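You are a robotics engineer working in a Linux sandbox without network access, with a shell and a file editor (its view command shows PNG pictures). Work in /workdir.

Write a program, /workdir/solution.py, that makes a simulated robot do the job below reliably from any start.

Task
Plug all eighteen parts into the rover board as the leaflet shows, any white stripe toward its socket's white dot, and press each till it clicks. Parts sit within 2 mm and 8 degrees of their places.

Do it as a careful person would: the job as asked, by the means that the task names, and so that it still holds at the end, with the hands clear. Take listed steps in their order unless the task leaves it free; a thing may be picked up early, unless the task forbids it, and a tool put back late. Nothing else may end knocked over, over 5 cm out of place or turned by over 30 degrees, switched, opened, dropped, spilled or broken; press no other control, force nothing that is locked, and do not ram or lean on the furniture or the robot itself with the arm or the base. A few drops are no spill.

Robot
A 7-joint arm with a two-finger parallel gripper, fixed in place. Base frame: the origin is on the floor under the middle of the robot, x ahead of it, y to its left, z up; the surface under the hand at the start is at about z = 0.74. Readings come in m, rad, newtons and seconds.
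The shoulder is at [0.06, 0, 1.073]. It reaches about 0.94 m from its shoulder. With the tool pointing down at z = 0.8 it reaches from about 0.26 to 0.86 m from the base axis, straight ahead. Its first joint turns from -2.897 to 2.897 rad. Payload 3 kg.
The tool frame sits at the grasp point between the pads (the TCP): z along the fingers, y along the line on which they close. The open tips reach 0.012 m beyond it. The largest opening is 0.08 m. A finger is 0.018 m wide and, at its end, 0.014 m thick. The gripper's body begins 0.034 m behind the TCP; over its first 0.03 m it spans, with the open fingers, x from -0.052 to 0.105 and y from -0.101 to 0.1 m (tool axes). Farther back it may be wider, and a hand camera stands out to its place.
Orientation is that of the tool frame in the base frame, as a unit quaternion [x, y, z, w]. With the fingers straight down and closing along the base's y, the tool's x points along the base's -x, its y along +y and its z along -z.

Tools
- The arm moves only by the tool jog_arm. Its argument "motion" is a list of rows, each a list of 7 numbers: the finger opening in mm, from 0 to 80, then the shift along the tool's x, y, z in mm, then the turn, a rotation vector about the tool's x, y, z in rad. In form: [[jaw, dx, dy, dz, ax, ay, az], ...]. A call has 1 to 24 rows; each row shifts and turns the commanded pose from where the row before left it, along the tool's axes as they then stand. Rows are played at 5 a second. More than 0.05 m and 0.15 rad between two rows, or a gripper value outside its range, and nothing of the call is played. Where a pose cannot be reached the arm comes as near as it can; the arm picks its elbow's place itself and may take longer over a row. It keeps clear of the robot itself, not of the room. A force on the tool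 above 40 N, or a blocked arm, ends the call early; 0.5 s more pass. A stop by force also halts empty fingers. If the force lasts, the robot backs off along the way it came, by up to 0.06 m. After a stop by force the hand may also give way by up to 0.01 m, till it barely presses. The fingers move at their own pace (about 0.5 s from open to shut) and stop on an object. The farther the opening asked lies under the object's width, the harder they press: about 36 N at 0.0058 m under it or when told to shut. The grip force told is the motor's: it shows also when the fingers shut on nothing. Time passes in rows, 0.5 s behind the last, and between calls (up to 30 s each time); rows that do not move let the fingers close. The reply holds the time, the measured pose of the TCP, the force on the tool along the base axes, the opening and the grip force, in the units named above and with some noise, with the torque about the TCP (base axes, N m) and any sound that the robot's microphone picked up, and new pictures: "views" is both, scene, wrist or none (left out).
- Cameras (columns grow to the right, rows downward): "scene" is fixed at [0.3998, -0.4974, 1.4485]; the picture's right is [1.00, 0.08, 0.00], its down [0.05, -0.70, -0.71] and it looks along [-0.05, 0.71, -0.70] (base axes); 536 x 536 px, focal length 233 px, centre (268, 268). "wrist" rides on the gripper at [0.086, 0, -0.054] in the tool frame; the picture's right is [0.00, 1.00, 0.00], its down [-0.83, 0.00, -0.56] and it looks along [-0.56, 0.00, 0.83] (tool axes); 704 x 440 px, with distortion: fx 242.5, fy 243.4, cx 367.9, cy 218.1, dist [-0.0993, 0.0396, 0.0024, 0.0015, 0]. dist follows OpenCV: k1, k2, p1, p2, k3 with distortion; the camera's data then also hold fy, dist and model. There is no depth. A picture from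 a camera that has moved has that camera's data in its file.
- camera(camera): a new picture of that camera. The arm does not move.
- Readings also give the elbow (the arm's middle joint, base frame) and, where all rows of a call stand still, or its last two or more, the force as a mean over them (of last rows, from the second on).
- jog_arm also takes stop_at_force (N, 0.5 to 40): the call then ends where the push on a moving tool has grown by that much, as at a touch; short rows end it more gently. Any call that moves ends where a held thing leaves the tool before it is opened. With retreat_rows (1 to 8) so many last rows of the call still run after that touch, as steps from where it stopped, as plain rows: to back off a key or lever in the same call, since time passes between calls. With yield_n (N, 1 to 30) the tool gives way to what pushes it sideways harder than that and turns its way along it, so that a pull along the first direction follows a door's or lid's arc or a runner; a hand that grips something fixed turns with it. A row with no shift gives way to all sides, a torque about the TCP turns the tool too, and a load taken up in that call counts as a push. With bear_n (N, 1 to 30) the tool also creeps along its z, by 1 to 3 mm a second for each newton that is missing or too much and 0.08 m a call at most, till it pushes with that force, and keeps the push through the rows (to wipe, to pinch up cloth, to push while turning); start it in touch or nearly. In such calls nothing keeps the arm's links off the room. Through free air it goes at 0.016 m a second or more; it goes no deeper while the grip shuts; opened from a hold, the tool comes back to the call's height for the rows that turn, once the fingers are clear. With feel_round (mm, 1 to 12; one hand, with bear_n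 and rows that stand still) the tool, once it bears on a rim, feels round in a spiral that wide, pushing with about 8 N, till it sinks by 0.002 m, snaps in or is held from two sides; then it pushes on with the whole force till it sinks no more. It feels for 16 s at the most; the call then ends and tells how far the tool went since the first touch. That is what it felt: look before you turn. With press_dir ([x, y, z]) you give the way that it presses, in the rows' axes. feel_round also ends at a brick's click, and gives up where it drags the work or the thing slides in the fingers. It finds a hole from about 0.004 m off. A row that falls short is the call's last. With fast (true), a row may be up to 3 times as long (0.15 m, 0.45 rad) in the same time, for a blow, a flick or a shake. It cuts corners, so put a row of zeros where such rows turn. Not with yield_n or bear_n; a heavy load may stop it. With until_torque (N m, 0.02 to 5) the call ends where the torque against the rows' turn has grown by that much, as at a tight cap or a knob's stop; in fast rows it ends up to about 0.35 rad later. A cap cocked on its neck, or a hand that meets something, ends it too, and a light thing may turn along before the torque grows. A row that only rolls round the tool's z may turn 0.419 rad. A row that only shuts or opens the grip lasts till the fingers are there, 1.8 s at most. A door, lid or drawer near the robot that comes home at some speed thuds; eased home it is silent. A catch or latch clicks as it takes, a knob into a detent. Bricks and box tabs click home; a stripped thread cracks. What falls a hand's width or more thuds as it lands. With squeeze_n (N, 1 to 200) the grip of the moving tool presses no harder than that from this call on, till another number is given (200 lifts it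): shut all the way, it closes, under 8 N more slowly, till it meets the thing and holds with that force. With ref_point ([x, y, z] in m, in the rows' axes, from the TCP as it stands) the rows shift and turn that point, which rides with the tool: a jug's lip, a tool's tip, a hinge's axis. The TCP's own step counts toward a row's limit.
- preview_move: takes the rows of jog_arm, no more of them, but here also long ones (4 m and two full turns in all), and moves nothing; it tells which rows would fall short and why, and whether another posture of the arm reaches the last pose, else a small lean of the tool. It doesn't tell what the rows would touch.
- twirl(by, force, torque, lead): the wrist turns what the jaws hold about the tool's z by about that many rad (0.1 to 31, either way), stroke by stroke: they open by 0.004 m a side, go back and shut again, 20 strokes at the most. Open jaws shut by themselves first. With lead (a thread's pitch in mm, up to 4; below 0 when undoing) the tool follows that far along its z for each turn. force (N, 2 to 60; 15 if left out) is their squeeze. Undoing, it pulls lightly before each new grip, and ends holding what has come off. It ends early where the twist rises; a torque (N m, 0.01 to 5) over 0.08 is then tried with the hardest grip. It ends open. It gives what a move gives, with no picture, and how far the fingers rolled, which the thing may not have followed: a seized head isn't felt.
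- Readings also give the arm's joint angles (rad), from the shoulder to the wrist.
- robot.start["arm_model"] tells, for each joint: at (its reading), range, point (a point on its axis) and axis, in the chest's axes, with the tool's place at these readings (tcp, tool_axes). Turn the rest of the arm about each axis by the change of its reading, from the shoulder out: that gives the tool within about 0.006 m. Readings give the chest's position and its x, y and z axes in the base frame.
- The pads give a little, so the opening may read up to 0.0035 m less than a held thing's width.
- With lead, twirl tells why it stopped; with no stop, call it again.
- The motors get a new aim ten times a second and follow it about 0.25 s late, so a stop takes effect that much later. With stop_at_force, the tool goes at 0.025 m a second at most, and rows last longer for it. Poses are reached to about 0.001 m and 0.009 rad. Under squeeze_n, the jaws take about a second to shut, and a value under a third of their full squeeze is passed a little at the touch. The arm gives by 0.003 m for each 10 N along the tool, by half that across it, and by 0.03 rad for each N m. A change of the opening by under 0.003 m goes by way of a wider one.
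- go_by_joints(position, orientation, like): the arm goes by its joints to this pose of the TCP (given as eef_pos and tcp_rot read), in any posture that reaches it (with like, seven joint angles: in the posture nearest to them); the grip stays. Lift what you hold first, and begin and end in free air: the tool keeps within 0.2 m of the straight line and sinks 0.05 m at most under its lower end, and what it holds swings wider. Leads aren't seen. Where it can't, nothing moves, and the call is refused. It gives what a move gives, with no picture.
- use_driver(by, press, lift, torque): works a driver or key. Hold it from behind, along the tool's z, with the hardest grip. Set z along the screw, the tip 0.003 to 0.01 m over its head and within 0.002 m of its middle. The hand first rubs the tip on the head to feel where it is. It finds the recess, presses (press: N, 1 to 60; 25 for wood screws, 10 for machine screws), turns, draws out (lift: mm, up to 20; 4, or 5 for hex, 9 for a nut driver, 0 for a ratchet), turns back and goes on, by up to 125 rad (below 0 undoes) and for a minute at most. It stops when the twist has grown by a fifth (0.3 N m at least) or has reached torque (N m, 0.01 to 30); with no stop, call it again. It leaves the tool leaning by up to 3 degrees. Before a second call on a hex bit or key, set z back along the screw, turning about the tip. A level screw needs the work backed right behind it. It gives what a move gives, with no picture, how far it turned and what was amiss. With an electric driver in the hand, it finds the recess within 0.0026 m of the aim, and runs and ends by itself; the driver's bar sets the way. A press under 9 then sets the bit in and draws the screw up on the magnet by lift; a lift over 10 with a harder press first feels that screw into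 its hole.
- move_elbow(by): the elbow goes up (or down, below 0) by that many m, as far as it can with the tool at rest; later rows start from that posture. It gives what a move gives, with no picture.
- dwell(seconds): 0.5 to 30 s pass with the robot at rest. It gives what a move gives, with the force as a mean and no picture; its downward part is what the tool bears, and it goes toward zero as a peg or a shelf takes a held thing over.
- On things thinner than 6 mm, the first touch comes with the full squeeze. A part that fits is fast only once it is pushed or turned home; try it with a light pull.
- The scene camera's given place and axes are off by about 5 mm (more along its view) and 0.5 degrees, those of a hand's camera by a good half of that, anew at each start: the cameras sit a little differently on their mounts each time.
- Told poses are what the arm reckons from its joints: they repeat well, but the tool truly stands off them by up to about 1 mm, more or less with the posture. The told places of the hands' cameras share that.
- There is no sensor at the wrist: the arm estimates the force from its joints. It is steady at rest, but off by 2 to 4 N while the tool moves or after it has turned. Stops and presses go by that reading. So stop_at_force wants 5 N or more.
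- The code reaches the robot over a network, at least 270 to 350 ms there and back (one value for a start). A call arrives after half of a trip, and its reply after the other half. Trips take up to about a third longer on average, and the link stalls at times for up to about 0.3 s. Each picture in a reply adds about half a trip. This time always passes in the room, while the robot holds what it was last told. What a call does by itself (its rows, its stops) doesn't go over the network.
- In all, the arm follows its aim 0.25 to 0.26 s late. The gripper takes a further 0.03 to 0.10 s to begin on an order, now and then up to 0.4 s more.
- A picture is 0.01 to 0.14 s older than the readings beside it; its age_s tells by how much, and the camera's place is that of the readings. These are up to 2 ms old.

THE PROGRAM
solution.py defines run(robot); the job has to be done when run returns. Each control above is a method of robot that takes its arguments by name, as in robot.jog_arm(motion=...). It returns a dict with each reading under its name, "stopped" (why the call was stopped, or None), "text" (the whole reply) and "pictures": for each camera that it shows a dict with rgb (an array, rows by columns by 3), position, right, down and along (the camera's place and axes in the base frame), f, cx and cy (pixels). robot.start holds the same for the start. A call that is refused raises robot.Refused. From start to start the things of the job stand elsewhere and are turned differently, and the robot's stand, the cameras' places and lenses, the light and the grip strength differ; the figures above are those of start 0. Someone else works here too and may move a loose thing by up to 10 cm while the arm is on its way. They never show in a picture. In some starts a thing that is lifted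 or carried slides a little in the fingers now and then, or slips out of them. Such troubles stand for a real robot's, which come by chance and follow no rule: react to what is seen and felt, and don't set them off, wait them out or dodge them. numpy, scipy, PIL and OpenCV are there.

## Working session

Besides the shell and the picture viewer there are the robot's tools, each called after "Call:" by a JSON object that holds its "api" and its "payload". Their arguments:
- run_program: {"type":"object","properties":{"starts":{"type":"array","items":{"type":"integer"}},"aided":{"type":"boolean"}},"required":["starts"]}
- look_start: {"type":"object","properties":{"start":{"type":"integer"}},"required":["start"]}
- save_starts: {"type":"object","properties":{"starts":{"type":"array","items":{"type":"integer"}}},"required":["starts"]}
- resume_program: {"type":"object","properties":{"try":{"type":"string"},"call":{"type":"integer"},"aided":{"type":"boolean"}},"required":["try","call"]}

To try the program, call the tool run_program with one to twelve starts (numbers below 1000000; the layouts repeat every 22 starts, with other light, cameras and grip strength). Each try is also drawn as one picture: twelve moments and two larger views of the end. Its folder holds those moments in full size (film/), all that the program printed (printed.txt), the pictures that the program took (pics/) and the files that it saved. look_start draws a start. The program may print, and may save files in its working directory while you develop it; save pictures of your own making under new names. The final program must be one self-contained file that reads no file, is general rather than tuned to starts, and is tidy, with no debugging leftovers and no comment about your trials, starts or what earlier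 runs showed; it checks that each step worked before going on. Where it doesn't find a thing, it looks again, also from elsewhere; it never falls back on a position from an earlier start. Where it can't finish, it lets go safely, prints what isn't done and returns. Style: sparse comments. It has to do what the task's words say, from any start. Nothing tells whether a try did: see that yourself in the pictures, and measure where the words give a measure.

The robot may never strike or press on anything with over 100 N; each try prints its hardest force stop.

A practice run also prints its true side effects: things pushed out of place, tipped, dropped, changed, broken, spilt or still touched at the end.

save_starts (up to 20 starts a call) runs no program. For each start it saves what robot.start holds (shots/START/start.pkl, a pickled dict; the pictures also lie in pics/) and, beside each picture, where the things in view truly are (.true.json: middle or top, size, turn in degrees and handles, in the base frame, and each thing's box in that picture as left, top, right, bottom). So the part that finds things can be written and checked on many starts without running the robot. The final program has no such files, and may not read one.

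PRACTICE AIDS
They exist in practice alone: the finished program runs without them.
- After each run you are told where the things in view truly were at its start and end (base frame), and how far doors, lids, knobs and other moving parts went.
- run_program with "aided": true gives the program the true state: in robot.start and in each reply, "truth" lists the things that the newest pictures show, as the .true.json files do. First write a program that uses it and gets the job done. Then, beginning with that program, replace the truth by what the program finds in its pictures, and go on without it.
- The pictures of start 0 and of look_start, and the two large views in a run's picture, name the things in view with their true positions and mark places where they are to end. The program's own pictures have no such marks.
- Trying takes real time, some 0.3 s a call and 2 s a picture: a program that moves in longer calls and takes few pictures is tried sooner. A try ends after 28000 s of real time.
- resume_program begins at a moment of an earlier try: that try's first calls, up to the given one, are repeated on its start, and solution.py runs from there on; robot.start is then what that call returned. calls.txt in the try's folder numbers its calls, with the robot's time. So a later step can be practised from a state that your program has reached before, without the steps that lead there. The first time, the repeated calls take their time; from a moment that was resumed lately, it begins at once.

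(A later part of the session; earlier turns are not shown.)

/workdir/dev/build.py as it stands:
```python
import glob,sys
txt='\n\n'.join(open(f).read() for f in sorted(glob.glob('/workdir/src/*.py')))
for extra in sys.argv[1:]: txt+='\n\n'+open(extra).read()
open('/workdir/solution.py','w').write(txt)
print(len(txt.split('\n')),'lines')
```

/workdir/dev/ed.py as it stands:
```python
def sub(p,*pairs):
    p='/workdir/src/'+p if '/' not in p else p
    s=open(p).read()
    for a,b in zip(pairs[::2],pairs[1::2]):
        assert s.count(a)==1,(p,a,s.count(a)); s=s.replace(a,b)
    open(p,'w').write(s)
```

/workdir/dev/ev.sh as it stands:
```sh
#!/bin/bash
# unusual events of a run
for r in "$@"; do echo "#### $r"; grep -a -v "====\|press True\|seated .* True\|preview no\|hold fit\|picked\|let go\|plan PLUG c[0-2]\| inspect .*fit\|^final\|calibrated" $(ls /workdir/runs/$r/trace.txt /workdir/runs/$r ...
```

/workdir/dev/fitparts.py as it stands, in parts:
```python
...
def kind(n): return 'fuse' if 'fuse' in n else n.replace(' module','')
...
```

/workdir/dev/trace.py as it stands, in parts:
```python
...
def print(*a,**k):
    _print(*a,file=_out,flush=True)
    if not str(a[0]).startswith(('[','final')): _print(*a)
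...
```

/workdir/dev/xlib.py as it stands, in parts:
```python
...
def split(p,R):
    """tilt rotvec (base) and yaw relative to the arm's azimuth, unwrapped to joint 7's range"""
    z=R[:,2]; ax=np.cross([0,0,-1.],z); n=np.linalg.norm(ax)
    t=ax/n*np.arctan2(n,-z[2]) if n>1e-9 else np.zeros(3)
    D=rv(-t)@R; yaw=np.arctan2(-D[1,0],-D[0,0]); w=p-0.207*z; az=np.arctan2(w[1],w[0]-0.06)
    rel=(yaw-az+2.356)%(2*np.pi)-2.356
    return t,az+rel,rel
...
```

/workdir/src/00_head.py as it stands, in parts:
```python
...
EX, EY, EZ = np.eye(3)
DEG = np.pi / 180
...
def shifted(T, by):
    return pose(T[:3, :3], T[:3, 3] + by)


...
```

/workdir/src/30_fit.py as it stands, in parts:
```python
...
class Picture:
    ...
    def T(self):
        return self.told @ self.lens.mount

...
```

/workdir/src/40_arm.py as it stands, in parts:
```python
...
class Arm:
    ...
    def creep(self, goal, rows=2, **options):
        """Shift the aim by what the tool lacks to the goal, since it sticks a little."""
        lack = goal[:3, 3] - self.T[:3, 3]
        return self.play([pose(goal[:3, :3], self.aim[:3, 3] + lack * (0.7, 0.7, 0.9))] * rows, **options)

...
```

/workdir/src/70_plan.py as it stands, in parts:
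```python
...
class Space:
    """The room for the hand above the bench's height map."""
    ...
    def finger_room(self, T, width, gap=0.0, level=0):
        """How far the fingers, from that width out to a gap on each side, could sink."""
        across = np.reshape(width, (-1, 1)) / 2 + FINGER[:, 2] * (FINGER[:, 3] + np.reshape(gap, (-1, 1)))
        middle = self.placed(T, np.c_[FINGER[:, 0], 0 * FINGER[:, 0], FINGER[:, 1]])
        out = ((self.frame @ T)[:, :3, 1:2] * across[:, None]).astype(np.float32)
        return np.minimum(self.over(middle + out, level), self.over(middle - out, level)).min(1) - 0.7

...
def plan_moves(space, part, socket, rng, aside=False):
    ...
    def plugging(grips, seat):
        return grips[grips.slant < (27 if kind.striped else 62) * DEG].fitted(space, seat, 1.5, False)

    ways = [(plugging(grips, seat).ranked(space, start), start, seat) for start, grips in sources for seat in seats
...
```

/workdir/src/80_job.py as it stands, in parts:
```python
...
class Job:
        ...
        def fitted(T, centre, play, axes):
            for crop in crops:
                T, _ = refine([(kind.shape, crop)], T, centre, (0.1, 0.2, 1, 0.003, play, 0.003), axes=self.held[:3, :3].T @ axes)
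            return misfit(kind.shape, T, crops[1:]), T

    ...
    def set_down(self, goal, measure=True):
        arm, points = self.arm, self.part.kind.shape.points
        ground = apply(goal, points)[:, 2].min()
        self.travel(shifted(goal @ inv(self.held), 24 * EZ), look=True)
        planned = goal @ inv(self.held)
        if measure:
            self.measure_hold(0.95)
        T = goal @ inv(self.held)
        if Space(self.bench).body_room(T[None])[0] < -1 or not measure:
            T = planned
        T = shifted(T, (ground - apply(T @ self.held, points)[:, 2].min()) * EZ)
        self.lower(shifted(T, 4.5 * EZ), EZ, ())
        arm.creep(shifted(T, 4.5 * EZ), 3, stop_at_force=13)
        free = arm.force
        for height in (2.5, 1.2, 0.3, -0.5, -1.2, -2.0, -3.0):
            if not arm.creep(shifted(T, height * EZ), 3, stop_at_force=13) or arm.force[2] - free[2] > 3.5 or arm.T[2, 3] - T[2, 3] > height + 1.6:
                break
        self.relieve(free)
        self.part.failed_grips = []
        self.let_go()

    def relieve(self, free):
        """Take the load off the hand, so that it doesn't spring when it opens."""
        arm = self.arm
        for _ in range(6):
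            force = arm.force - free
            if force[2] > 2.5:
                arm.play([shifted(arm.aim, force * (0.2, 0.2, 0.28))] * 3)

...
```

```bash
cd /workdir && cat runs/029*/trace.txt | grep "press " | awk '{print $5}' | sort | uniq -c; for d in runs/029*; do echo -n "$d: "; grep -E "====|press (True|False)| plan PLUG" $d/trace.txt | awk '/====/{lab=$5" "$6} /plan PLUG/{g=$7" "$9} /press False/{n[lab" "g]++} END{for(k in n) printf "%s x%d; ",k,n[k]; print ""}'; done
```

```text
     17 False
    216 True
runs/029_start23: BUZZER  axy 0 x1; 7.5 A axy 0 x3; 
runs/029_start24: 
runs/029_start25: 
runs/029_start26: 
runs/029_start27: 
runs/029_start30: 
runs/029_start33: 
runs/029_start35: 10 A axy 0 x7; 
runs/029_start37: BUZZER  axy 0 x1; DRIVE 3 axy 0 x1; 
runs/029_start42: 
runs/029_start43: 5 V axy 10 x1; 
runs/029_start62: DRIVE 1 axy 0 x1; BUZZER  axy 45 x2; 
```

```bash
cd /workdir && cat > dev/s_fuse.py <<'E'
import glob,re,collections,os
st=collections.defaultdict(list)
for d in sorted(glob.glob('/workdir/runs/02[3-9]_*')):
    f=d+'/trace.txt' if os.path.exists(d+'/trace.txt') else d+'/printed.txt'
    lab=None;cur=None
    for l in open(f):
        m=re.search(r'==== (.*)',l)
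        if m: lab=m.group(1)
        m=re.search(r'plan PLUG \S+ (ax.) slant (\d+) pick (\S+) goal (\S+)',l)
        if m: cur=[lab,m.group(1),int(m.group(2)),m.group(4),[],os.path.basename(d),[]]; 
        if ' hold fit' in l and cur: cur[6].append(l.split('hold fit')[1].strip()[:40])
        m=re.search(r'press (True|False)',l)
        if m and cur:
            if not cur[4] and lab.endswith(' A'): st[(cur[1],min(cur[2]//20*20,40))].append(cur)
            cur[4].append(m.group(1)[0])
for k,v in sorted(st.items()):
    print(k,len(v),'first fails',sum(c[4][0]=='F' for c in v))
    for c in v:
        if c[4][0]=='F': print('    ',c[5],c[0],c[2],c[3],''.join(c[4]),c[6][:2])
E
python3 dev/s_fuse.py; sed -n 60,90p src/20_models.py
```

```text
('axx', 0) 92 first fails 1
     025_start11 15 A 0 0 FT ['[-0.2 -0.6 -1.9  0.1 23.9  0. ] w 18.4 t', '[-0.1  0.3 -0.   0.1 -0.1 -0.1] w 18.4 t']
('axx', 20) 27 first fails 2
     025_start12 15 A 35 35c FFT ['[ 0.1 -0.2  2.   0.1  0.  -0.1] w 18.2', '[ 0.1 -0.1  0.   0.1  0.  -0. ] w 17.9']
     025_start4 15 A 35 35c FFT ['[ 0.1  0.3  2.8 -0.2  0.   0.1] w 17.8 t', '[ 0.1 -0.6 -0.   0.   0.1 -0. ] w 17.8 t']
('axx', 40) 2 first fails 0
('axy', 0) 2 first fails 2
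     029_start23 7.5 A 0 0 FFF ['[0.7 0.1 0.3 0.  0.  0. ] w 5.3', '[-1.8  0.  -0.8 -0.  -0.   0. ] w 5.3']
     029_start35 10 A 0 0 FFFFFFF ['[ 0.4  0.   0.2 -0.   0.   0. ] w 5.2', '[-0.9 -0.2 -0.4  0.  -0.  -0. ] w 5.0']
('axy', 40) 5 first fails 1
     028_start72 10 A 55 55 FFFFFFF ['[-0.4  0.  -0.2  0.   0.  -0. ] w 5.3', '[ 0.1 -0.  -0.4  0.  31.  -0. ] w 5.3']
def pins(count, row, height):
    return [block("gold", (i - (count - 1) / 2) * 2.54, y, 0.7, 0.7, 0, height) for y in sorted({-row, row}) for i in range(count)]


def module(length, width, stripe, *on_top, count=7, row=6.35):
    pads = [block("metal", (i - (count - 1) / 2) * 2.54, y, 1.3, 1.3, 14.2, 14.4) for y in (-row, row) for i in range(count)]
    headers = [block("black", 0, y, count * 2.54 + 1.1, 3.3, 6.05, 12.2) for y in (-row, row)]
    return (pins(count, row, 6.05) + headers + [block("key", 0, 0, length, width, 12.2, 14.2)] + pads
            + [block("white", stripe, 0, 3.2, 9.2, 14.2, 14.3), *on_top])


def fuse(colour):
    return Kind([block("metal", x, 0, 5.3, 0.7, 0, 6.7) for x in (-4.6, 4.6)] + [block("key", 0, 0, 18.4, 5.0, 6.7, 19.0)], colour, False)


KINDS = {
    "motor driver": Kind(module(20.6, 15.2, -8.5, block("metal2", 4, 0, 9.1, 8.8, 14.2, 15.1),
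                                *[block("metal1", 4, y * 1.32, 9.1, 0.9, 15.1, 23.1) for y in (-3, -1, 1, 3)]), (-0.3, 0.45, 0.2, -45)),
    "gyro": Kind(module(20.5, 16.6, -8.5, block("black1", -1, 0, 4.8, 4.8, 14.2, 15.2), block("gold1", 6.85, 0, 3.9, 6.7, 14.2, 16.6)), (-0.25, 0.45, 0.42, 34)),
    "radio": Kind(module(29, 16.3, -13, block("metal1", -2.04, 0, 11.9, 8.9, 14.2, 16.2), prism("gold1", 10.8, 0, 3.05, 14.2, 23.9, 6)), PLAIN["black"]),
    "regulator": Kind(module(22.5, 17.2, -9.6, block("metal1", -2.06, 0, 7.7, 7.7, 14.2, 18.6), prism("metal2", 7, 0, 3.1, 14.2, 21.2, 12)), (-0.3, 0.45, 0.22, -153)),
    "controller": Kind(module(44.6, 18.6, -20.5, prism("black1", 1.7, 0, 5.6, 14.2, 15.2, 4), block("metal1", -10.8, 0, 3.8, 5.65, 14.2, 15.7),
                              block("metal2", 18.8, 0, 8.2, 7.5, 14.2, 17.7), count=15, row=7.62), (-0.3, 0.45, 0.28, -107)),
    "relay": Kind(pins(5, 5.5, 6.3) + [block("key", 0, 0, 19.4, 15.5, 6.3, 22), block("white", -7.45, 0, 3.1, 13.3, 22, 22.1)], (-0.05, 0.45, 0.48, 53)),
    "terminal plug": Kind([block("key1", 0, 0, 18.8, 5.7, 0, 6.4), block("key", 0, 0, 22.5, 12.5, 6.4, 20.1), block("white", -9.1, 0, 3.1, 11.1, 20.1, 20.2)]
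                          + [s for x in -4.43 + 4.39 * np.arange(4) for s in (prism("metal", x, -3, 1.65, 20.1, 20.2, 10),
                                                                             block("black", x, 3, 3, 3, 20.1, 20.2))], (-0.05, 0.4, 0.27, 149)),
    "brown fuse": fuse((-0.29, 0.45, 0.36, 53)), "red fuse": fuse((-0.19, 0.45, 0.53, 32)), "blue fuse": fuse((-0.09, 0.45, 0.37, -115)),
    "buzzer": Kind(pins(3, 0, 6.4) + [block("key", 0, 0, 15.5, 15.5, 6.4, 9.2), prism("key1", 0, 0, 7.3, 9.2, 18), prism("black", 0, 0, 1.6, 18, 18.1, 10)],
                   (0.1, 0.45, 0.45, 76), False)}
```

```bash
cd /workdir/dev && cp -r ../src ../dev/src_029 && python3 - <<'E'
from ed import sub
sub('70_plan.py', """        return grips[grips.slant < (27 if kind.striped else 62) * DEG].fitted(space, seat, 1.5, False)
""", """        grips = grips[grips.slant < (27 if kind.striped else 62) * DEG].fitted(space, seat, 1.5, False)
        # a thin part held by its flat sides gives way under the push
        grips.cost += 6 * (grips.width < 6)
        return grips
""")
sub('80_job.py', """        self.relieve(free)
        self.part.failed_grips = []
""", """        self.relieve(free)
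        room = Space(self.bench).finger_room(arm.T[None], self.width, 2.7)[0]
        if room < 0.8:
            arm.creep(shifted(arm.T, min(0.8 - room, 1) * EZ), 3)
        self.part.failed_grips = []
""")
E
python3 build.py trace.py
```

```text
1952 lines
```

Call:
{"api": "run_program", "payload": {"starts": [101,111,116,100,102,103,104,105,106,107,108,109]}}

```text
start 101: the program ran to its end; ended at 2111 s after 899 calls; force stops 0; side effects: none; picture: runs/030_start101/film.png
truly, at the start (base frame, m): controller module middle [0.478, 0.217, 0.756], turned 61.0 degrees; gyro module middle [0.652, 0.224, 0.748], turned -19.0 degrees; radio module middle [0.533, 0.145, 0.759], turned 147.0 degrees; regulator module middle [0.544, -0.115, 0.749], turned -90.0 degrees; buzzer module middle [0.426, 0.072, 0.749], turned -83.0 degrees; motor driver module middle [0.581, 0.074, 0.748], turned 58.0 degrees; motor driver module middle [0.478, -0.051, 0.758], turned 30.0 degrees; motor driver module middle [0.649, -0.203, 0.751], turned -67.0 degrees; motor driver module middle [0.572, 0.034, 0.748], turned -81.0 degrees; relay middle [0.529, 0.357, 0.751], turned -28.0 degrees; relay middle [0.692, 0.227, 0.751], turned 16.0 degrees; terminal plug middle [0.705, 0.284, 0.75], turned 22.0 degrees; terminal plug middle [0.608, -0.333, 0.75], turned -10.0 degrees; terminal plug middle [0.543, 0.398, 0.75], turned 91.0 degrees; terminal plug middle [0.498, 0.055, 0.757], turned -127.0 degrees; brown fuse middle [0.605, 0.175, 0.743], turned 114.0 degrees
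truly, at the end (base frame, m): controller module middle [0.649, 0.115, 0.772], turned -103.0 degrees; gyro module middle [0.636, 0.058, 0.772], turned -103.0 degrees; radio module middle [0.625, 0.01, 0.776], turned -103.0 degrees; regulator module middle [0.614, -0.037, 0.775], turned -103.0 degrees; buzzer module middle [0.605, -0.076, 0.773], turned 77.0 degrees; motor driver module middle [0.682, 0.036, 0.775], turned -103.0 degrees; motor driver module middle [0.691, 0.077, 0.776], turned -103.0 degrees; motor driver module middle [0.7, 0.118, 0.775], turned -103.0 degrees; motor driver module middle [0.673, -0.005, 0.775], turned -103.0 degrees; relay middle [0.654, -0.087, 0.775], turned -103.0 degrees; relay middle [0.663, -0.048, 0.775], turned -103.0 degrees; terminal plug middle [0.741, 0.066, 0.773], turned -103.0 degrees; terminal plug middle [0.722, -0.016, 0.774], turned -103.0 degrees; terminal plug middle [0.732, 0.025, 0.773], turned -103.0 degrees; terminal plug middle [0.75, 0.106, 0.774], turned -103.0 degrees; brown fuse middle [0.723, -0.061, 0.773], turned 77.0 degrees
MOTOR 3: the arm was stopped on its way
RADIO: it slipped out
all eighteen parts are plugged in

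start 111: the program ran to its end; ended at 1818 s after 814 calls; force stops 0; side effects: none; picture: runs/030_start111/film.png
truly, at the start (base frame, m): controller module middle [0.258, 0.673, 0.749], turned 74.0 degrees; gyro module middle [0.453, 0.295, 0.755], turned -18.0 degrees; radio module middle [0.565, 0.225, 0.752], turned 133.0 degrees; regulator module middle [0.429, 0.232, 0.758], turned 142.0 degrees; buzzer module middle [0.368, 0.622, 0.749], turned -63.0 degrees; motor driver module middle [0.34, 0.57, 0.749], turned -47.0 degrees; motor driver module middle [0.634, 0.17, 0.751], turned 108.0 degrees; motor driver module middle [0.343, 0.671, 0.751], turned 159.0 degrees; motor driver module middle [0.374, 0.206, 0.758], turned -119.0 degrees; relay middle [0.542, 0.285, 0.75], turned 157.0 degrees; relay middle [0.485, 0.103, 0.751], turned 137.0 degrees; terminal plug middle [0.309, 0.259, 0.75], turned -176.0 degrees; terminal plug middle [0.423, 0.182, 0.753], turned -149.0 degrees; terminal plug middle [0.184, 0.437, 0.751], turned -149.0 degrees; terminal plug middle [0.422, 0.34, 0.757], turned 109.0 degrees; brown fuse middle [0.298, 0.404, 0.757], turned 19.0 degrees
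truly, at the end (base frame, m): controller module middle [0.413, 0.504, 0.773], turned -57.0 degrees; gyro module middle [0.444, 0.455, 0.772], turned -58.0 degrees; radio module middle [0.47, 0.413, 0.777], turned -58.0 degrees; regulator module middle [0.496, 0.373, 0.775], turned -58.0 degrees; buzzer module middle [0.517, 0.339, 0.773], turned -58.0 degrees; motor driver module middle [0.515, 0.436, 0.775], turned -58.0 degrees; motor driver module middle [0.492, 0.472, 0.775], turned -58.0 degrees; motor driver module middle [0.447, 0.543, 0.775], turned -57.0 degrees; motor driver module middle [0.47, 0.507, 0.775], turned -58.0 degrees; relay middle [0.56, 0.366, 0.775], turned -58.0 degrees; relay middle [0.538, 0.399, 0.775], turned -58.0 degrees; terminal plug middle [0.513, 0.535, 0.773], turned -58.0 degrees; terminal plug middle [0.558, 0.464, 0.774], turned -58.0 degrees; terminal plug middle [0.535, 0.499, 0.773], turned -58.0 degrees; terminal plug middle [0.49, 0.57, 0.774], turned -58.0 degrees; brown fuse middle [0.59, 0.432, 0.773], turned -58.0 degrees
all eighteen parts are plugged in

start 116: the program ran to its end; ended at 2035 s after 876 calls; force stops 0; side effects: none; picture: runs/030_start116/film.png
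truly, at the start (base frame, m): controller module middle [0.204, 0.715, 0.756], turned 103.0 degrees; gyro module middle [0.206, 0.6, 0.755], turned -134.0 degrees; radio module middle [0.175, 0.492, 0.752], turned -121.0 degrees; regulator module middle [0.398, 0.263, 0.749], turned 178.0 degrees; buzzer module middle [0.257, 0.76, 0.749], turned -134.0 degrees; motor driver module middle [0.302, 0.6, 0.748], turned 114.0 degrees; motor driver module middle [0.086, 0.74, 0.751], turned 141.0 degrees; motor driver module middle [0.419, 0.424, 0.751], turned -56.0 degrees; motor driver module middle [0.569, 0.417, 0.751], turned -164.0 degrees; relay middle [0.239, 0.417, 0.751], turned 155.0 degrees; relay middle [0.184, 0.795, 0.751], turned 82.0 degrees; terminal plug middle [0.315, 0.817, 0.75], turned -16.0 degrees; terminal plug middle [0.328, 0.271, 0.75], turned -17.0 degrees; terminal plug middle [0.158, 0.572, 0.757], turned -36.0 degrees; terminal plug middle [0.207, 0.547, 0.753], turned -134.0 degrees; brown fuse middle [0.157, 0.679, 0.757], turned -37.0 degrees
truly, at the end (base frame, m): controller module middle [0.342, 0.646, 0.773], turned -58.0 degrees; gyro module middle [0.373, 0.596, 0.772], turned -58.0 degrees; radio module middle [0.4, 0.555, 0.776], turned -57.0 degrees; regulator module middle [0.425, 0.514, 0.774], turned -58.0 degrees; buzzer module middle [0.446, 0.481, 0.773], turned -58.0 degrees; motor driver module middle [0.444, 0.578, 0.775], turned -58.0 degrees; motor driver module middle [0.399, 0.649, 0.775], turned -58.0 degrees; motor driver module middle [0.376, 0.685, 0.774], turned -58.0 degrees; motor driver module middle [0.422, 0.613, 0.775], turned -58.0 degrees; relay middle [0.467, 0.541, 0.775], turned -58.0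 degrees; relay middle [0.489, 0.507, 0.775], turned -58.0 degrees; terminal plug middle [0.465, 0.641, 0.773], turned -58.0 degrees; terminal plug middle [0.42, 0.712, 0.774], turned -58.0 degrees; terminal plug middle [0.442, 0.676, 0.773], turned -58.0 degrees; terminal plug middle [0.487, 0.606, 0.774], turned -58.0 degrees; brown fuse middle [0.519, 0.573, 0.773], turned -58.0 degrees
K2: it slipped out
5 V: it slipped out
all eighteen parts are plugged in

start 100: the program ran to its end; ended at 1795 s after 784 calls; force stops 0; side effects: none; picture: runs/030_start100/film.png
truly, at the start (base frame, m): controller module middle [0.238, 0.463, 0.749], turned -80.0 degrees; gyro module middle [0.633, 0.146, 0.748], turned -56.0 degrees; radio module middle [0.468, 0.297, 0.759], turned -153.0 degrees; regulator module middle [0.629, 0.224, 0.751], turned -10.0 degrees; buzzer module middle [0.363, 0.608, 0.749], turned -136.0 degrees; motor driver module middle [0.44, 0.666, 0.751], turned -131.0 degrees; motor driver module middle [0.361, 0.344, 0.758], turned 18.0 degrees; motor driver module middle [0.46, 0.414, 0.748], turned 88.0 degrees; motor driver module middle [0.308, 0.489, 0.758], turned 64.0 degrees; relay middle [0.167, 0.625, 0.751], turned -139.0 degrees; relay middle [0.669, 0.319, 0.751], turned 44.0 degrees; terminal plug middle [0.362, 0.537, 0.757], turned 84.0 degrees; terminal plug middle [0.705, 0.297, 0.75], turned -74.0 degrees; terminal plug middle [0.386, 0.679, 0.75], turned -149.0 degrees; terminal plug middle [0.497, 0.15, 0.746], turned 12.0 degrees; brown fuse middle [0.303, 0.378, 0.75], turned -80.0 degrees
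truly, at the end (base frame, m): controller module middle [0.448, 0.54, 0.772], turned -58.0 degrees; gyro module middle [0.479, 0.49, 0.772], turned -58.0 degrees; radio module middle [0.506, 0.448, 0.776], turned -58.0 degrees; regulator module middle [0.531, 0.408, 0.774], turned -58.0 degrees; buzzer module middle [0.553, 0.374, 0.773], turned -58.0 degrees; motor driver module middle [0.483, 0.578, 0.775], turned -58.0 degrees; motor driver module middle [0.505, 0.543, 0.776], turned -58.0 degrees; motor driver module middle [0.528, 0.507, 0.775], turned -58.0 degrees; motor driver module middle [0.55, 0.472, 0.775], turned -58.0 degrees; relay middle [0.595, 0.401, 0.775], turned -58.0 degrees; relay middle [0.573, 0.435, 0.775], turned -58.0 degrees; terminal plug middle [0.571, 0.535, 0.774], turned -58.0 degrees; terminal plug middle [0.526, 0.606, 0.774], turned -58.0 degrees; terminal plug middle [0.548, 0.57, 0.774], turned -58.0 degrees; terminal plug middle [0.593, 0.499, 0.773], turned -58.0 degrees; brown fuse middle [0.625, 0.468, 0.773], turned -57.0 degrees
DRIVE 2: the arm was stopped on its way
all eighteen parts are plugged in

start 102: the program ran to its end; ended at 1659 s after 746 calls; force stops 0; side effects: none; picture: runs/030_start102/film.png
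truly, at the start (base frame, m): controller module middle [0.489, 0.193, 0.755], turned 80.0 degrees; gyro module middle [0.319, 0.487, 0.755], turned -55.0 degrees; radio module middle [0.754, 0.287, 0.752], turned 131.0 degrees; regulator module middle [0.431, 0.342, 0.758], turned 134.0 degrees; buzzer module middle [0.449, 0.74, 0.749], turned -124.0 degrees; motor driver module middle [0.258, 0.719, 0.751], turned 98.0 degrees; motor driver module middle [0.666, 0.338, 0.751], turned 151.0 degrees; motor driver module middle [0.215, 0.6, 0.751], turned 148.0 degrees; motor driver module middle [0.533, 0.388, 0.751], turned 33.0 degrees; relay middle [0.296, 0.442, 0.751], turned 162.0 degrees; relay middle [0.376, 0.726, 0.751], turned 179.0 degrees; terminal plug middle [0.462, 0.68, 0.75], turned 36.0 degrees; terminal plug middle [0.351, 0.363, 0.75], turned -143.0 degrees; terminal plug middle [0.177, 0.666, 0.75], turned -13.0 degrees; terminal plug middle [0.62, 0.198, 0.75], turned -8.0 degrees; brown fuse middle [0.388, 0.658, 0.75], turned 86.0 degrees
truly, at the end (base frame, m): controller module middle [0.483, 0.575, 0.774], turned -57.0 degrees; gyro module middle [0.515, 0.526, 0.772], turned -58.0 degrees; radio module middle [0.541, 0.484, 0.776], turned -58.0 degrees; regulator module middle [0.566, 0.444, 0.774], turned -58.0 degrees; buzzer module middle [0.588, 0.41, 0.773], turned -58.0 degrees; motor driver module middle [0.585, 0.508, 0.775], turned -58.0 degrees; motor driver module middle [0.563, 0.543, 0.775], turned -58.0 degrees; motor driver module middle [0.541, 0.578, 0.775], turned -58.0 degrees; motor driver module middle [0.518, 0.614, 0.775], turned -58.0 degrees; relay middle [0.609, 0.471, 0.775], turned -58.0 degrees;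 relay middle [0.63, 0.437, 0.775], turned -58.0 degrees; terminal plug middle [0.583, 0.606, 0.774], turned -58.0 degrees; terminal plug middle [0.606, 0.57, 0.773], turned -58.0 degrees; terminal plug middle [0.628, 0.535, 0.774], turned -58.0 degrees; terminal plug middle [0.561, 0.641, 0.773], turned -58.0 degrees; brown fuse middle [0.661, 0.503, 0.774], turned 123.0 degrees
all eighteen parts are plugged in

start 103: the program ran to its end; ended at 1775 s after 768 calls; force stops 0; side effects: none; picture: runs/030_start103/film.png
truly, at the start (base frame, m): controller module middle [0.153, 0.601, 0.756], turned -108.0 degrees; gyro module middle [0.273, 0.759, 0.748], turned -150.0 degrees; radio module middle [0.216, 0.575, 0.759], turned 163.0 degrees; regulator module middle [0.387, 0.387, 0.759], turned -72.0 degrees; buzzer module middle [0.291, 0.354, 0.749], turned -81.0 degrees; motor driver module middle [0.263, 0.395, 0.751], turned -122.0 degrees; motor driver module middle [0.321, 0.6, 0.748], turned -109.0 degrees; motor driver module middle [0.184, 0.486, 0.751], turned 121.0 degrees; motor driver module middle [0.525, 0.249, 0.751], turned -61.0 degrees; relay middle [0.23, 0.45, 0.751], turned -38.0 degrees; relay middle [0.2, 0.623, 0.758], turned -151.0 degrees; terminal plug middle [0.197, 0.506, 0.746], turned -59.0 degrees; terminal plug middle [0.475, 0.363, 0.75], turned 88.0 degrees; terminal plug middle [0.196, 0.67, 0.758], turned -177.0 degrees; terminal plug middle [0.44, 0.234, 0.75], turned -97.0 degrees; brown fuse middle [0.331, 0.686, 0.75], turned -90.0 degrees
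truly, at the end (base frame, m): controller module middle [0.377, 0.61, 0.772], turned -57.0 degrees; gyro module middle [0.409, 0.561, 0.771], turned -58.0 degrees; radio module middle [0.435, 0.52, 0.776], turned -57.0 degrees; regulator module middle [0.46, 0.479, 0.775], turned -58.0 degrees; buzzer module middle [0.482, 0.445, 0.773], turned 123.0 degrees; motor driver module middle [0.412, 0.649, 0.775], turned -58.0 degrees; motor driver module middle [0.479, 0.543, 0.776], turned -58.0 degrees; motor driver module middle [0.434, 0.614, 0.775], turned -58.0 degrees; motor driver module middle [0.457, 0.579, 0.775], turned -58.0 degrees; relay middle [0.503, 0.506, 0.775], turned -58.0 degrees; relay middle [0.524, 0.472, 0.775], turned -58.0 degrees; terminal plug middle [0.522, 0.57, 0.773], turned -58.0 degrees; terminal plug middle [0.455, 0.677, 0.774], turned -58.0 degrees; terminal plug middle [0.478, 0.641, 0.774], turned -58.0 degrees; terminal plug middle [0.5, 0.605, 0.773], turned -58.0 degrees; brown fuse middle [0.554, 0.538, 0.773], turned -58.0 degrees
all eighteen parts are plugged in

start 104: the program ran to its end; ended at 2065 s after 851 calls; force stops 0; side effects: none; picture: runs/030_start104/film.png
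truly, at the start (base frame, m): controller module middle [0.235, 0.568, 0.757], turned 127.0 degrees; gyro module middle [0.326, 0.724, 0.748], turned 33.0 degrees; radio module middle [0.331, 0.27, 0.752], turned 140.0 degrees; regulator module middle [0.301, 0.32, 0.751], turned 122.0 degrees; buzzer module middle [0.183, 0.621, 0.756], turned 18.0 degrees; motor driver module middle [0.26, 0.677, 0.758], turned -7.0 degrees; motor driver module middle [0.417, 0.171, 0.751], turned -57.0 degrees; motor driver module middle [0.187, 0.693, 0.751], turned 25.0 degrees; motor driver module middle [0.411, 0.491, 0.756], turned 33.0 degrees; relay middle [0.613, 0.375, 0.751], turned -22.0 degrees; relay middle [0.259, 0.448, 0.751], turned -123.0 degrees; terminal plug middle [0.272, 0.387, 0.75], turned 115.0 degrees; terminal plug middle [0.445, 0.433, 0.752], turned 156.0 degrees; terminal plug middle [0.528, 0.334, 0.75], turned 108.0 degrees; terminal plug middle [0.485, 0.129, 0.75], turned -45.0 degrees; brown fuse middle [0.306, 0.512, 0.757], turned -62.0 degrees
truly, at the end (base frame, m): controller module middle [0.413, 0.575, 0.773], turned -58.0 degrees; gyro module middle [0.444, 0.526, 0.772], turned -58.0 degrees; radio module middle [0.47, 0.484, 0.776], turned -58.0 degrees; regulator module middle [0.496, 0.443, 0.775], turned -58.0 degrees; buzzer module middle [0.517, 0.41, 0.773], turned -57.0 degrees; motor driver module middle [0.47, 0.578, 0.775], turned -58.0 degrees; motor driver module middle [0.492, 0.543, 0.775], turned -58.0 degrees; motor driver module middle [0.515, 0.507, 0.775], turned -58.0 degrees; motor driver module middle [0.447, 0.614, 0.776], turned -58.0 degrees; relay middle [0.538, 0.47, 0.775], turned -58.0 degrees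; relay middle [0.559, 0.437, 0.775], turned -58.0 degrees; terminal plug middle [0.535, 0.57, 0.774], turned -58.0 degrees; terminal plug middle [0.513, 0.606, 0.774], turned -57.0 degrees; terminal plug middle [0.49, 0.641, 0.773], turned -58.0 degrees; terminal plug middle [0.558, 0.534, 0.773], turned -57.0 degrees; brown fuse middle [0.59, 0.503, 0.773], turned -57.0 degrees
DRIVE 3: the arm was stopped on its way
BUZZER: the arm was stopped on its way
RADIO: the arm was stopped on its way
all eighteen parts are plugged in

start 105: the program ran to its end; ended at 1721 s after 783 calls; force stops 0; side effects: none; picture: runs/030_start105/film.png
truly, at the start (base frame, m): controller module middle [0.256, 0.544, 0.756], turned -42.0 degrees; gyro module middle [0.149, 0.717, 0.755], turned -70.0 degrees; radio module middle [0.374, 0.216, 0.752], turned -100.0 degrees; regulator module middle [0.449, 0.283, 0.751], turned -137.0 degrees; buzzer module middle [0.304, 0.585, 0.749], turned 78.0 degrees; motor driver module middle [0.27, 0.816, 0.751], turned 125.0 degrees; motor driver module middle [0.136, 0.542, 0.748], turned -63.0 degrees; motor driver module middle [0.539, 0.452, 0.751], turned 96.0 degrees; motor driver module middle [0.479, 0.316, 0.751], turned 163.0 degrees; relay middle [0.074, 0.71, 0.751], turned 40.0 degrees; relay middle [0.267, 0.745, 0.751], turned 96.0 degrees; terminal plug middle [0.344, 0.547, 0.751], turned 18.0 degrees; terminal plug middle [0.523, 0.372, 0.75], turned 67.0 degrees; terminal plug middle [0.11, 0.565, 0.746], turned 115.0 degrees; terminal plug middle [0.317, 0.296, 0.75], turned -66.0 degrees; red fuse middle [0.414, 0.462, 0.758], turned 147.0 degrees
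truly, at the end (base frame, m): controller module middle [0.342, 0.646, 0.772], turned -58.0 degrees; gyro module middle [0.373, 0.596, 0.772], turned -58.0 degrees; radio module middle [0.399, 0.555, 0.776], turned -58.0 degrees; regulator module middle [0.425, 0.515, 0.775], turned -58.0 degrees; buzzer module middle [0.447, 0.481, 0.773], turned 121.0 degrees; motor driver module middle [0.399, 0.649, 0.774], turned -58.0 degrees; motor driver module middle [0.444, 0.578, 0.775], turned -58.0 degrees; motor driver module middle [0.377, 0.685, 0.775], turned -58.0 degrees; motor driver module middle [0.421, 0.614, 0.775], turned -58.0 degrees; relay middle [0.489, 0.507, 0.775], turned -58.0 degrees; relay middle [0.467, 0.541, 0.775], turned -58.0 degrees; terminal plug middle [0.464, 0.641, 0.774], turned -58.0 degrees; terminal plug middle [0.42, 0.712, 0.774], turned -58.0 degrees; terminal plug middle [0.487, 0.606, 0.774], turned -58.0 degrees; terminal plug middle [0.442, 0.677, 0.774], turned -58.0 degrees; brown fuse middle [0.519, 0.574, 0.773], turned -58.0 degrees
all eighteen parts are plugged in

start 106: the program ran to its end; ended at 1781 s after 808 calls; force stops 0; side effects: none; picture: runs/030_start106/film.png
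truly, at the start (base frame, m): controller module middle [0.272, 0.629, 0.756], turned 157.0 degrees; gyro module middle [0.513, 0.289, 0.757], turned 42.0 degrees; radio module middle [0.437, 0.266, 0.759], turned 90.0 degrees; regulator module middle [0.642, 0.262, 0.751], turned -122.0 degrees; buzzer module middle [0.364, 0.307, 0.749], turned -28.0 degrees; motor driver module middle [0.462, 0.489, 0.748], turned -47.0 degrees; motor driver module middle [0.462, 0.767, 0.751], turned 127.0 degrees; motor driver module middle [0.181, 0.721, 0.751], turned 15.0 degrees; motor driver module middle [0.681, 0.367, 0.751], turned -94.0 degrees; relay middle [0.254, 0.514, 0.751], turned -23.0 degrees; relay middle [0.361, 0.83, 0.751], turned -163.0 degrees; terminal plug middle [0.298, 0.453, 0.75], turned -70.0 degrees; terminal plug middle [0.341, 0.371, 0.75], turned -16.0 degrees; terminal plug middle [0.226, 0.743, 0.75], turned -170.0 degrees; terminal plug middle [0.649, 0.406, 0.75], turned 98.0 degrees; brown fuse middle [0.383, 0.668, 0.75], turned 154.0 degrees
truly, at the end (base frame, m): controller module middle [0.448, 0.61, 0.773], turned -58.0 degrees; gyro module middle [0.479, 0.561, 0.772], turned -58.0 degrees; radio module middle [0.506, 0.519, 0.776], turned -58.0 degrees; regulator module middle [0.531, 0.479, 0.774], turned -58.0 degrees; buzzer module middle [0.552, 0.445, 0.773], turned 119.0 degrees; motor driver module middle [0.55, 0.543, 0.774], turned -58.0 degrees; motor driver module middle [0.505, 0.614, 0.775], turned -58.0 degrees; motor driver module middle [0.528, 0.578, 0.776], turned -58.0 degrees; motor driver module middle [0.483, 0.649, 0.775], turned -58.0 degrees; relay middle [0.573, 0.506, 0.775], turned -58.0 degrees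; relay middle [0.595, 0.472, 0.775], turned -58.0 degrees; terminal plug middle [0.57, 0.606, 0.774], turned -58.0 degrees; terminal plug middle [0.593, 0.57, 0.773], turned -58.0 degrees; terminal plug middle [0.548, 0.641, 0.773], turned -58.0 degrees; terminal plug middle [0.526, 0.676, 0.773], turned -58.0 degrees; brown fuse middle [0.625, 0.538, 0.773], turned -58.0 degrees
all eighteen parts are plugged in

start 107: the program ran to its end; ended at 1912 s after 840 calls; force stops 0; side effects: none; picture: runs/030_start107/film.png
truly, at the start (base frame, m): controller module middle [0.257, 0.737, 0.749], turned 109.0 degrees; gyro module middle [0.432, 0.235, 0.748], turned -25.0 degrees; radio module middle [0.395, 0.192, 0.752], turned -32.0 degrees; regulator module middle [0.202, 0.381, 0.751], turned 15.0 degrees; motor driver module middle [0.227, 0.419, 0.758], turned -148.0 degrees; motor driver module middle [0.125, 0.627, 0.758], turned 170.0 degrees; motor driver module middle [0.239, 0.323, 0.751], turned -158.0 degrees; motor driver module middle [0.275, 0.542, 0.751], turned -70.0 degrees; relay middle [0.265, 0.569, 0.748], turned 121.0 degrees; relay middle [0.277, 0.26, 0.748], turned -61.0 degrees; terminal plug middle [0.289, 0.813, 0.75], turned -63.0 degrees; terminal plug middle [0.551, 0.249, 0.75], turned 121.0 degrees; terminal plug middle [0.059, 0.595, 0.746], turned 109.0 degrees; terminal plug middle [0.167, 0.407, 0.746], turned 118.0 degrees; scrap tray middle [0.465, 0.11, 0.751], turned -58.0 degrees; thumb nut middle [0.605, 0.095, 0.822], turned -58.0 degrees
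truly, at the end (base frame, m): controller module middle [0.307, 0.61, 0.773], turned -58.0 degrees; gyro module middle [0.338, 0.561, 0.772], turned -58.0 degrees; radio module middle [0.364, 0.52, 0.776], turned -58.0 degrees; regulator module middle [0.39, 0.479, 0.774], turned -58.0 degrees; buzzer module middle [0.411, 0.445, 0.773], turned 122.0 degrees; motor driver module middle [0.386, 0.578, 0.776], turned -58.0 degrees; motor driver module middle [0.364, 0.613, 0.775], turned -58.0 degrees; motor driver module middle [0.409, 0.543, 0.775], turned -58.0 degrees; motor driver module middle [0.341, 0.649, 0.775], turned -58.0 degrees; relay middle [0.432, 0.505, 0.775], turned -58.0 degrees; relay middle [0.454, 0.472, 0.775], turned -58.0 degrees; terminal plug middle [0.407, 0.641, 0.774], turned -58.0 degrees; terminal plug middle [0.384, 0.677, 0.774], turned -57.0 degrees; terminal plug middle [0.451, 0.57, 0.774], turned -58.0 degrees; terminal plug middle [0.429, 0.605, 0.773], turned -58.0 degrees; brown fuse middle [0.484, 0.538, 0.773], turned -58.0 degrees
all eighteen parts are plugged in

start 108: the program ran to its end; ended at 2164 s after 898 calls; force stops 0; side effects: none; picture: runs/030_start108/film.png
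truly, at the start (base frame, m): controller module middle [0.412, 0.244, 0.749], turned -75.0 degrees; gyro module middle [0.582, 0.302, 0.748], turned 107.0 degrees; radio module middle [0.277, 0.406, 0.748], turned -70.0 degrees; regulator module middle [0.587, 0.447, 0.751], turned 48.0 degrees; buzzer module middle [0.398, 0.552, 0.748], turned -62.0 degrees; motor driver module middle [0.304, 0.721, 0.748], turned 50.0 degrees; motor driver module middle [0.226, 0.668, 0.758], turned -155.0 degrees; motor driver module middle [0.29, 0.679, 0.758], turned -129.0 degrees; motor driver module middle [0.594, 0.502, 0.751], turned -36.0 degrees; relay middle [0.341, 0.347, 0.751], turned 125.0 degrees; relay middle [0.103, 0.818, 0.751], turned -11.0 degrees; terminal plug middle [0.174, 0.802, 0.75], turned 41.0 degrees; terminal plug middle [0.488, 0.368, 0.757], turned -120.0 degrees; terminal plug middle [0.25, 0.452, 0.751], turned -174.0 degrees; terminal plug middle [0.263, 0.612, 0.757], turned -171.0 degrees; brown fuse middle [0.382, 0.578, 0.75], turned -46.0 degrees
truly, at the end (base frame, m): controller module middle [0.377, 0.681, 0.773], turned -58.0 degrees; gyro module middle [0.409, 0.632, 0.772], turned -58.0 degrees; radio module middle [0.435, 0.59, 0.776], turned -58.0 degrees; regulator module middle [0.46, 0.55, 0.774], turned -58.0 degrees; buzzer module middle [0.482, 0.516, 0.773], turned 122.0 degrees; motor driver module middle [0.479, 0.613, 0.775], turned -58.0 degrees; motor driver module middle [0.457, 0.649, 0.775], turned -58.0 degrees; motor driver module middle [0.434, 0.684, 0.775], turned -58.0 degrees; motor driver module middle [0.412, 0.72, 0.776], turned -58.0 degrees; relay middle [0.503, 0.576, 0.775], turned -58.0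 degrees; relay middle [0.524, 0.543, 0.775], turned -58.0 degrees; terminal plug middle [0.477, 0.712, 0.773], turned -58.0 degrees; terminal plug middle [0.455, 0.747, 0.773], turned -58.0 degrees; terminal plug middle [0.522, 0.641, 0.773], turned -58.0 degrees; terminal plug middle [0.5, 0.676, 0.774], turned -58.0 degrees; brown fuse middle [0.554, 0.609, 0.774], turned 122.0 degrees
all eighteen parts are plugged in

start 109: the program ran to its end; ended at 2096 s after 875 calls; force stops 0; side effects: none; picture: runs/030_start109/film.png
truly, at the start (base frame, m): controller module middle [0.242, 0.292, 0.749], turned -55.0 degrees; gyro module middle [0.45, 0.33, 0.748], turned -58.0 degrees; radio module middle [0.284, 0.534, 0.758], turned 17.0 degrees; regulator module middle [0.297, 0.217, 0.751], turned -17.0 degrees; motor driver module middle [0.179, 0.734, 0.751], turned 134.0 degrees; motor driver module middle [0.054, 0.737, 0.751], turned 69.0 degrees; motor driver module middle [0.194, 0.669, 0.748], turned -55.0 degrees; motor driver module middle [0.441, 0.38, 0.751], turned -85.0 degrees; relay middle [0.141, 0.64, 0.759], turned -90.0 degrees; relay middle [0.274, 0.382, 0.758], turned -149.0 degrees; terminal plug middle [0.178, 0.43, 0.75], turned -102.0 degrees; terminal plug middle [0.255, 0.578, 0.751], turned 74.0 degrees; terminal plug middle [0.12, 0.606, 0.757], turned -172.0 degrees; brown fuse middle [0.113, 0.812, 0.75], turned 27.0 degrees; red fuse middle [0.078, 0.53, 0.75], turned 144.0 degrees; blue fuse middle [0.323, 0.298, 0.75], turned -151.0 degrees
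truly, at the end (base frame, m): controller module middle [0.271, 0.646, 0.773], turned -58.0 degrees; gyro module middle [0.302, 0.597, 0.773], turned -58.0 degrees; radio module middle [0.329, 0.555, 0.776], turned -58.0 degrees; regulator module middle [0.354, 0.514, 0.775], turned -58.0 degrees; buzzer module middle [0.376, 0.481, 0.773], turned -57.0 degrees; motor driver module middle [0.328, 0.649, 0.775], turned -58.0 degrees; motor driver module middle [0.351, 0.614, 0.775], turned -58.0 degrees; motor driver module middle [0.373, 0.578, 0.775], turned -58.0 degrees; motor driver module middle [0.306, 0.685, 0.775], turned -58.0 degrees; relay middle [0.418, 0.507, 0.775], turned -58.0 degrees; relay middle [0.397, 0.541, 0.775], turned -58.0 degrees; terminal plug middle [0.394, 0.641, 0.774], turned -58.0 degrees; terminal plug middle [0.349, 0.712, 0.774], turned -58.0 degrees; terminal plug middle [0.416, 0.605, 0.773], turned -58.0 degrees; terminal plug middle [0.372, 0.676, 0.773], turned -58.0 degrees; brown fuse middle [0.448, 0.574, 0.774], turned -58.0 degrees
BUZZER: the arm was stopped on its way
all eighteen parts are plugged in
```

```bash
cd /workdir && grep -h -B2 -A1 "the arm was stopped" runs/030_*/trace.txt | cut -c1-330; cat dev/ev2.sh
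```

```text
[375 871s r1184]  picked w 15.6/16.0
[376 874s r1188]    ! stopped in row 10: the held thing left the tool; the command ['stopped in row 10: the held thing left the tool; the commanded pose is now the measured one'] [-102.9 -128.9   66.6] [ 1.9 -0.1 -1.2] [ 0.4  0.7  0.7  2.  -0.7  0.7 -2.1]
DRIVE 2: the arm was stopped on its way
[377 876s r1188]  let go 28.7/-1 38.1/-2 59.6/-3 66.6/-1 66.6/-1
--
[241 585s r952]  picked w 12.3/12.5
[243 593s r959]    ! stopped in row 8: the held thing left the tool; the commande ['stopped in row 8: the held thing left the tool; the commanded pose is now the measured one'] [-249.6  -69.6   74.8] [ 2.8 -0.2  1.4] [-0.1  1.1  0.7  1.2 -0.3  1.4 -2.4]
MOTOR 3: the arm was stopped on its way
[244 595s r960]  let go 21.9/-0 53.3/1 75.4/2 74.8/1 75.1/1
--
[353 787s r1115]  picked w 19.7/20.6
[354 790s r1119]    ! stopped in row 9: the held thing left the tool; the commande ['stopped in row 9: the held thing left the tool; the commanded pose is now the measured one'] [-168.3  -88.8   79.6] [-1.4 -2.2 -1.4] [ 0.7  0.8  0.5  1.7 -0.5  0.8  0.1]
DRIVE 3: the arm was stopped on its way
[355 792s r1119]  let go 22.7/0 22.6/-0 52.9/-1 79.6/-1 79.8/-1
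--
[593 1380s r1615]  picked w 15.0/15.5
[594 1384s r1618]    ! stopped in row 15: the held thing left the tool; the command ['stopped in row 15: the held thing left the tool; the commanded pose is now the measured one'] [ 39.  -80.7  62.1] [ 2.7 -2.8  1.7] [ 0.2  0.7  0.6  2.  -0.6  0.7 -0.5]
BUZZER: the arm was stopped on its way
[595 1386s r1619]  let go 24.4/-0 33.5/-0 55.0/-1 62.1/2 61.8/2
--
[722 1705s r1860]  picked w 15.6/16.3
[723 1711s r1864]    ! stopped in row 24: the held thing left the tool; the command ['stopped in row 24: the held thing left the tool; the commanded pose is now the measured one'] [ 19.8 -57.5  67. ] [2.1 0.9 5.5] [ 0.2  0.8  0.7  1.9 -0.7  0.8 -0.7]
RADIO: the arm was stopped on its way
[724 1713s r1865]  let go 22.6/1 22.6/2 53.8/2 67.0/6 67.2/6
--
[627 1475s r1664]  picked w 14.6/15.5
[628 1478s r1667]    ! stopped in row 14: the held thing left the tool; the command ['stopped in row 14: the held thing left the tool; the commanded pose is now the measured one'] [ 97.1 -55.3  62.1] [-0.2 -1.3  0.5] [ 0.5  0.6  0.5  2.1 -0.5  0.6 -0.7]
BUZZER: the arm was stopped on its way
[629 1480s r1668]  let go 18.0/1 18.0/3 47.5/1 62.1/0 62.0/2
#!/bin/bash
W=${W:-140} ./ev.sh "$@" | grep -v "plan move c[0-9]\.\|plan move c1[0-9]\|plan PLUG\|survey 18\|seated .* False 1\|holder rise 2\|^all\|end rss\|the arm was stopped on its way" | sed "s/the held thing left the tool.*/SLIP/"
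```

```bash
cd /workdir/dev && for r in ../runs/030_*; do echo "== $(basename $r)"; grep -E "press False|DOUBT|NOTHING|PUT AWAY|GO BY|not seated|preview no|Traceback|holder rise [3-9]|no free|no way|in the way|reach" $r/trace.txt | cut -c1-110 | sed 's/\[[0-9]* [0-9]*s r[0-9]*\]//' | cut -c1-60 | tr '\n' '|' | cut -c1-420; echo; done
```

```text
== 030_start100
  inspect [-103. -129.   10.] NOTHING 8|

== 030_start101
  DOUBT|  press False 7.4/0 6.1/2 5.7/3 5.6/6 5.4/10 5.3/8 5.3/10 5.|  DOUBT|

== 030_start102
  inspect [-242. -177.   30.] NOTHING 10|

== 030_start103
  DOUBT|

== 030_start104
  inspect [-171.  -90.   10.] NOTHING 7|  inspect [ 36. -82.  10.] NOTHING 5|  inspect [ 20. -57.  32.] NOTHING 2|

== 030_start105

== 030_start106

== 030_start107
  press False 7.4/0 6.4/0 5.2/4 5.1/6 5.0/10 5.0/10 4.9/13 5|

== 030_start108
  inspect [-112. -216.   11.] NOTHING 2|

== 030_start109
  inspect [ 133. -188.   18.] NOTHING 7|  inspect [ 97. -56.  32.] NOTHING 4|

== 030_start111

== 030_start116
  DOUBT|  inspect [-249.   18.   10.] NOTHING 14|
```

```bash
cd /workdir/dev && cat > endview.py <<'E'
import sys,glob,cv2,numpy as np,os
ims=[]
for d in sorted(glob.glob('/workdir/runs/%s_*'%sys.argv[1])):
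    f=sorted(glob.glob(d+'/pics/*wrist*.png'),key=os.path.getmtime)
    f=sorted(glob.glob(d+'/pics/*wrist*.png'))
    im=cv2.imread(f[-1]); im=(np.clip(im/np.percentile(im,98),0,1)**.8*255).astype(np.uint8)
    im=cv2.resize(im[70:290,190:550],None,fx=1.45,fy=1.45,interpolation=cv2.INTER_CUBIC)
    cv2.putText(im,os.path.basename(d)+' '+os.path.basename(f[-1])[:4],(5,18),0,.55,(0,0,255),2); ims.append(im)
while len(ims)%3: ims.append(0*ims[0])
cv2.imwrite('/tmp/v.jpg',np.vstack([np.hstack(ims[i:i+3]) for i in range(0,len(ims),3)]))
E
ls ../runs/030_start100/pics | tail -4; python3 endview.py 030
```

```text
843_wrist.json
843_wrist.png
844_wrist.json
844_wrist.png
```

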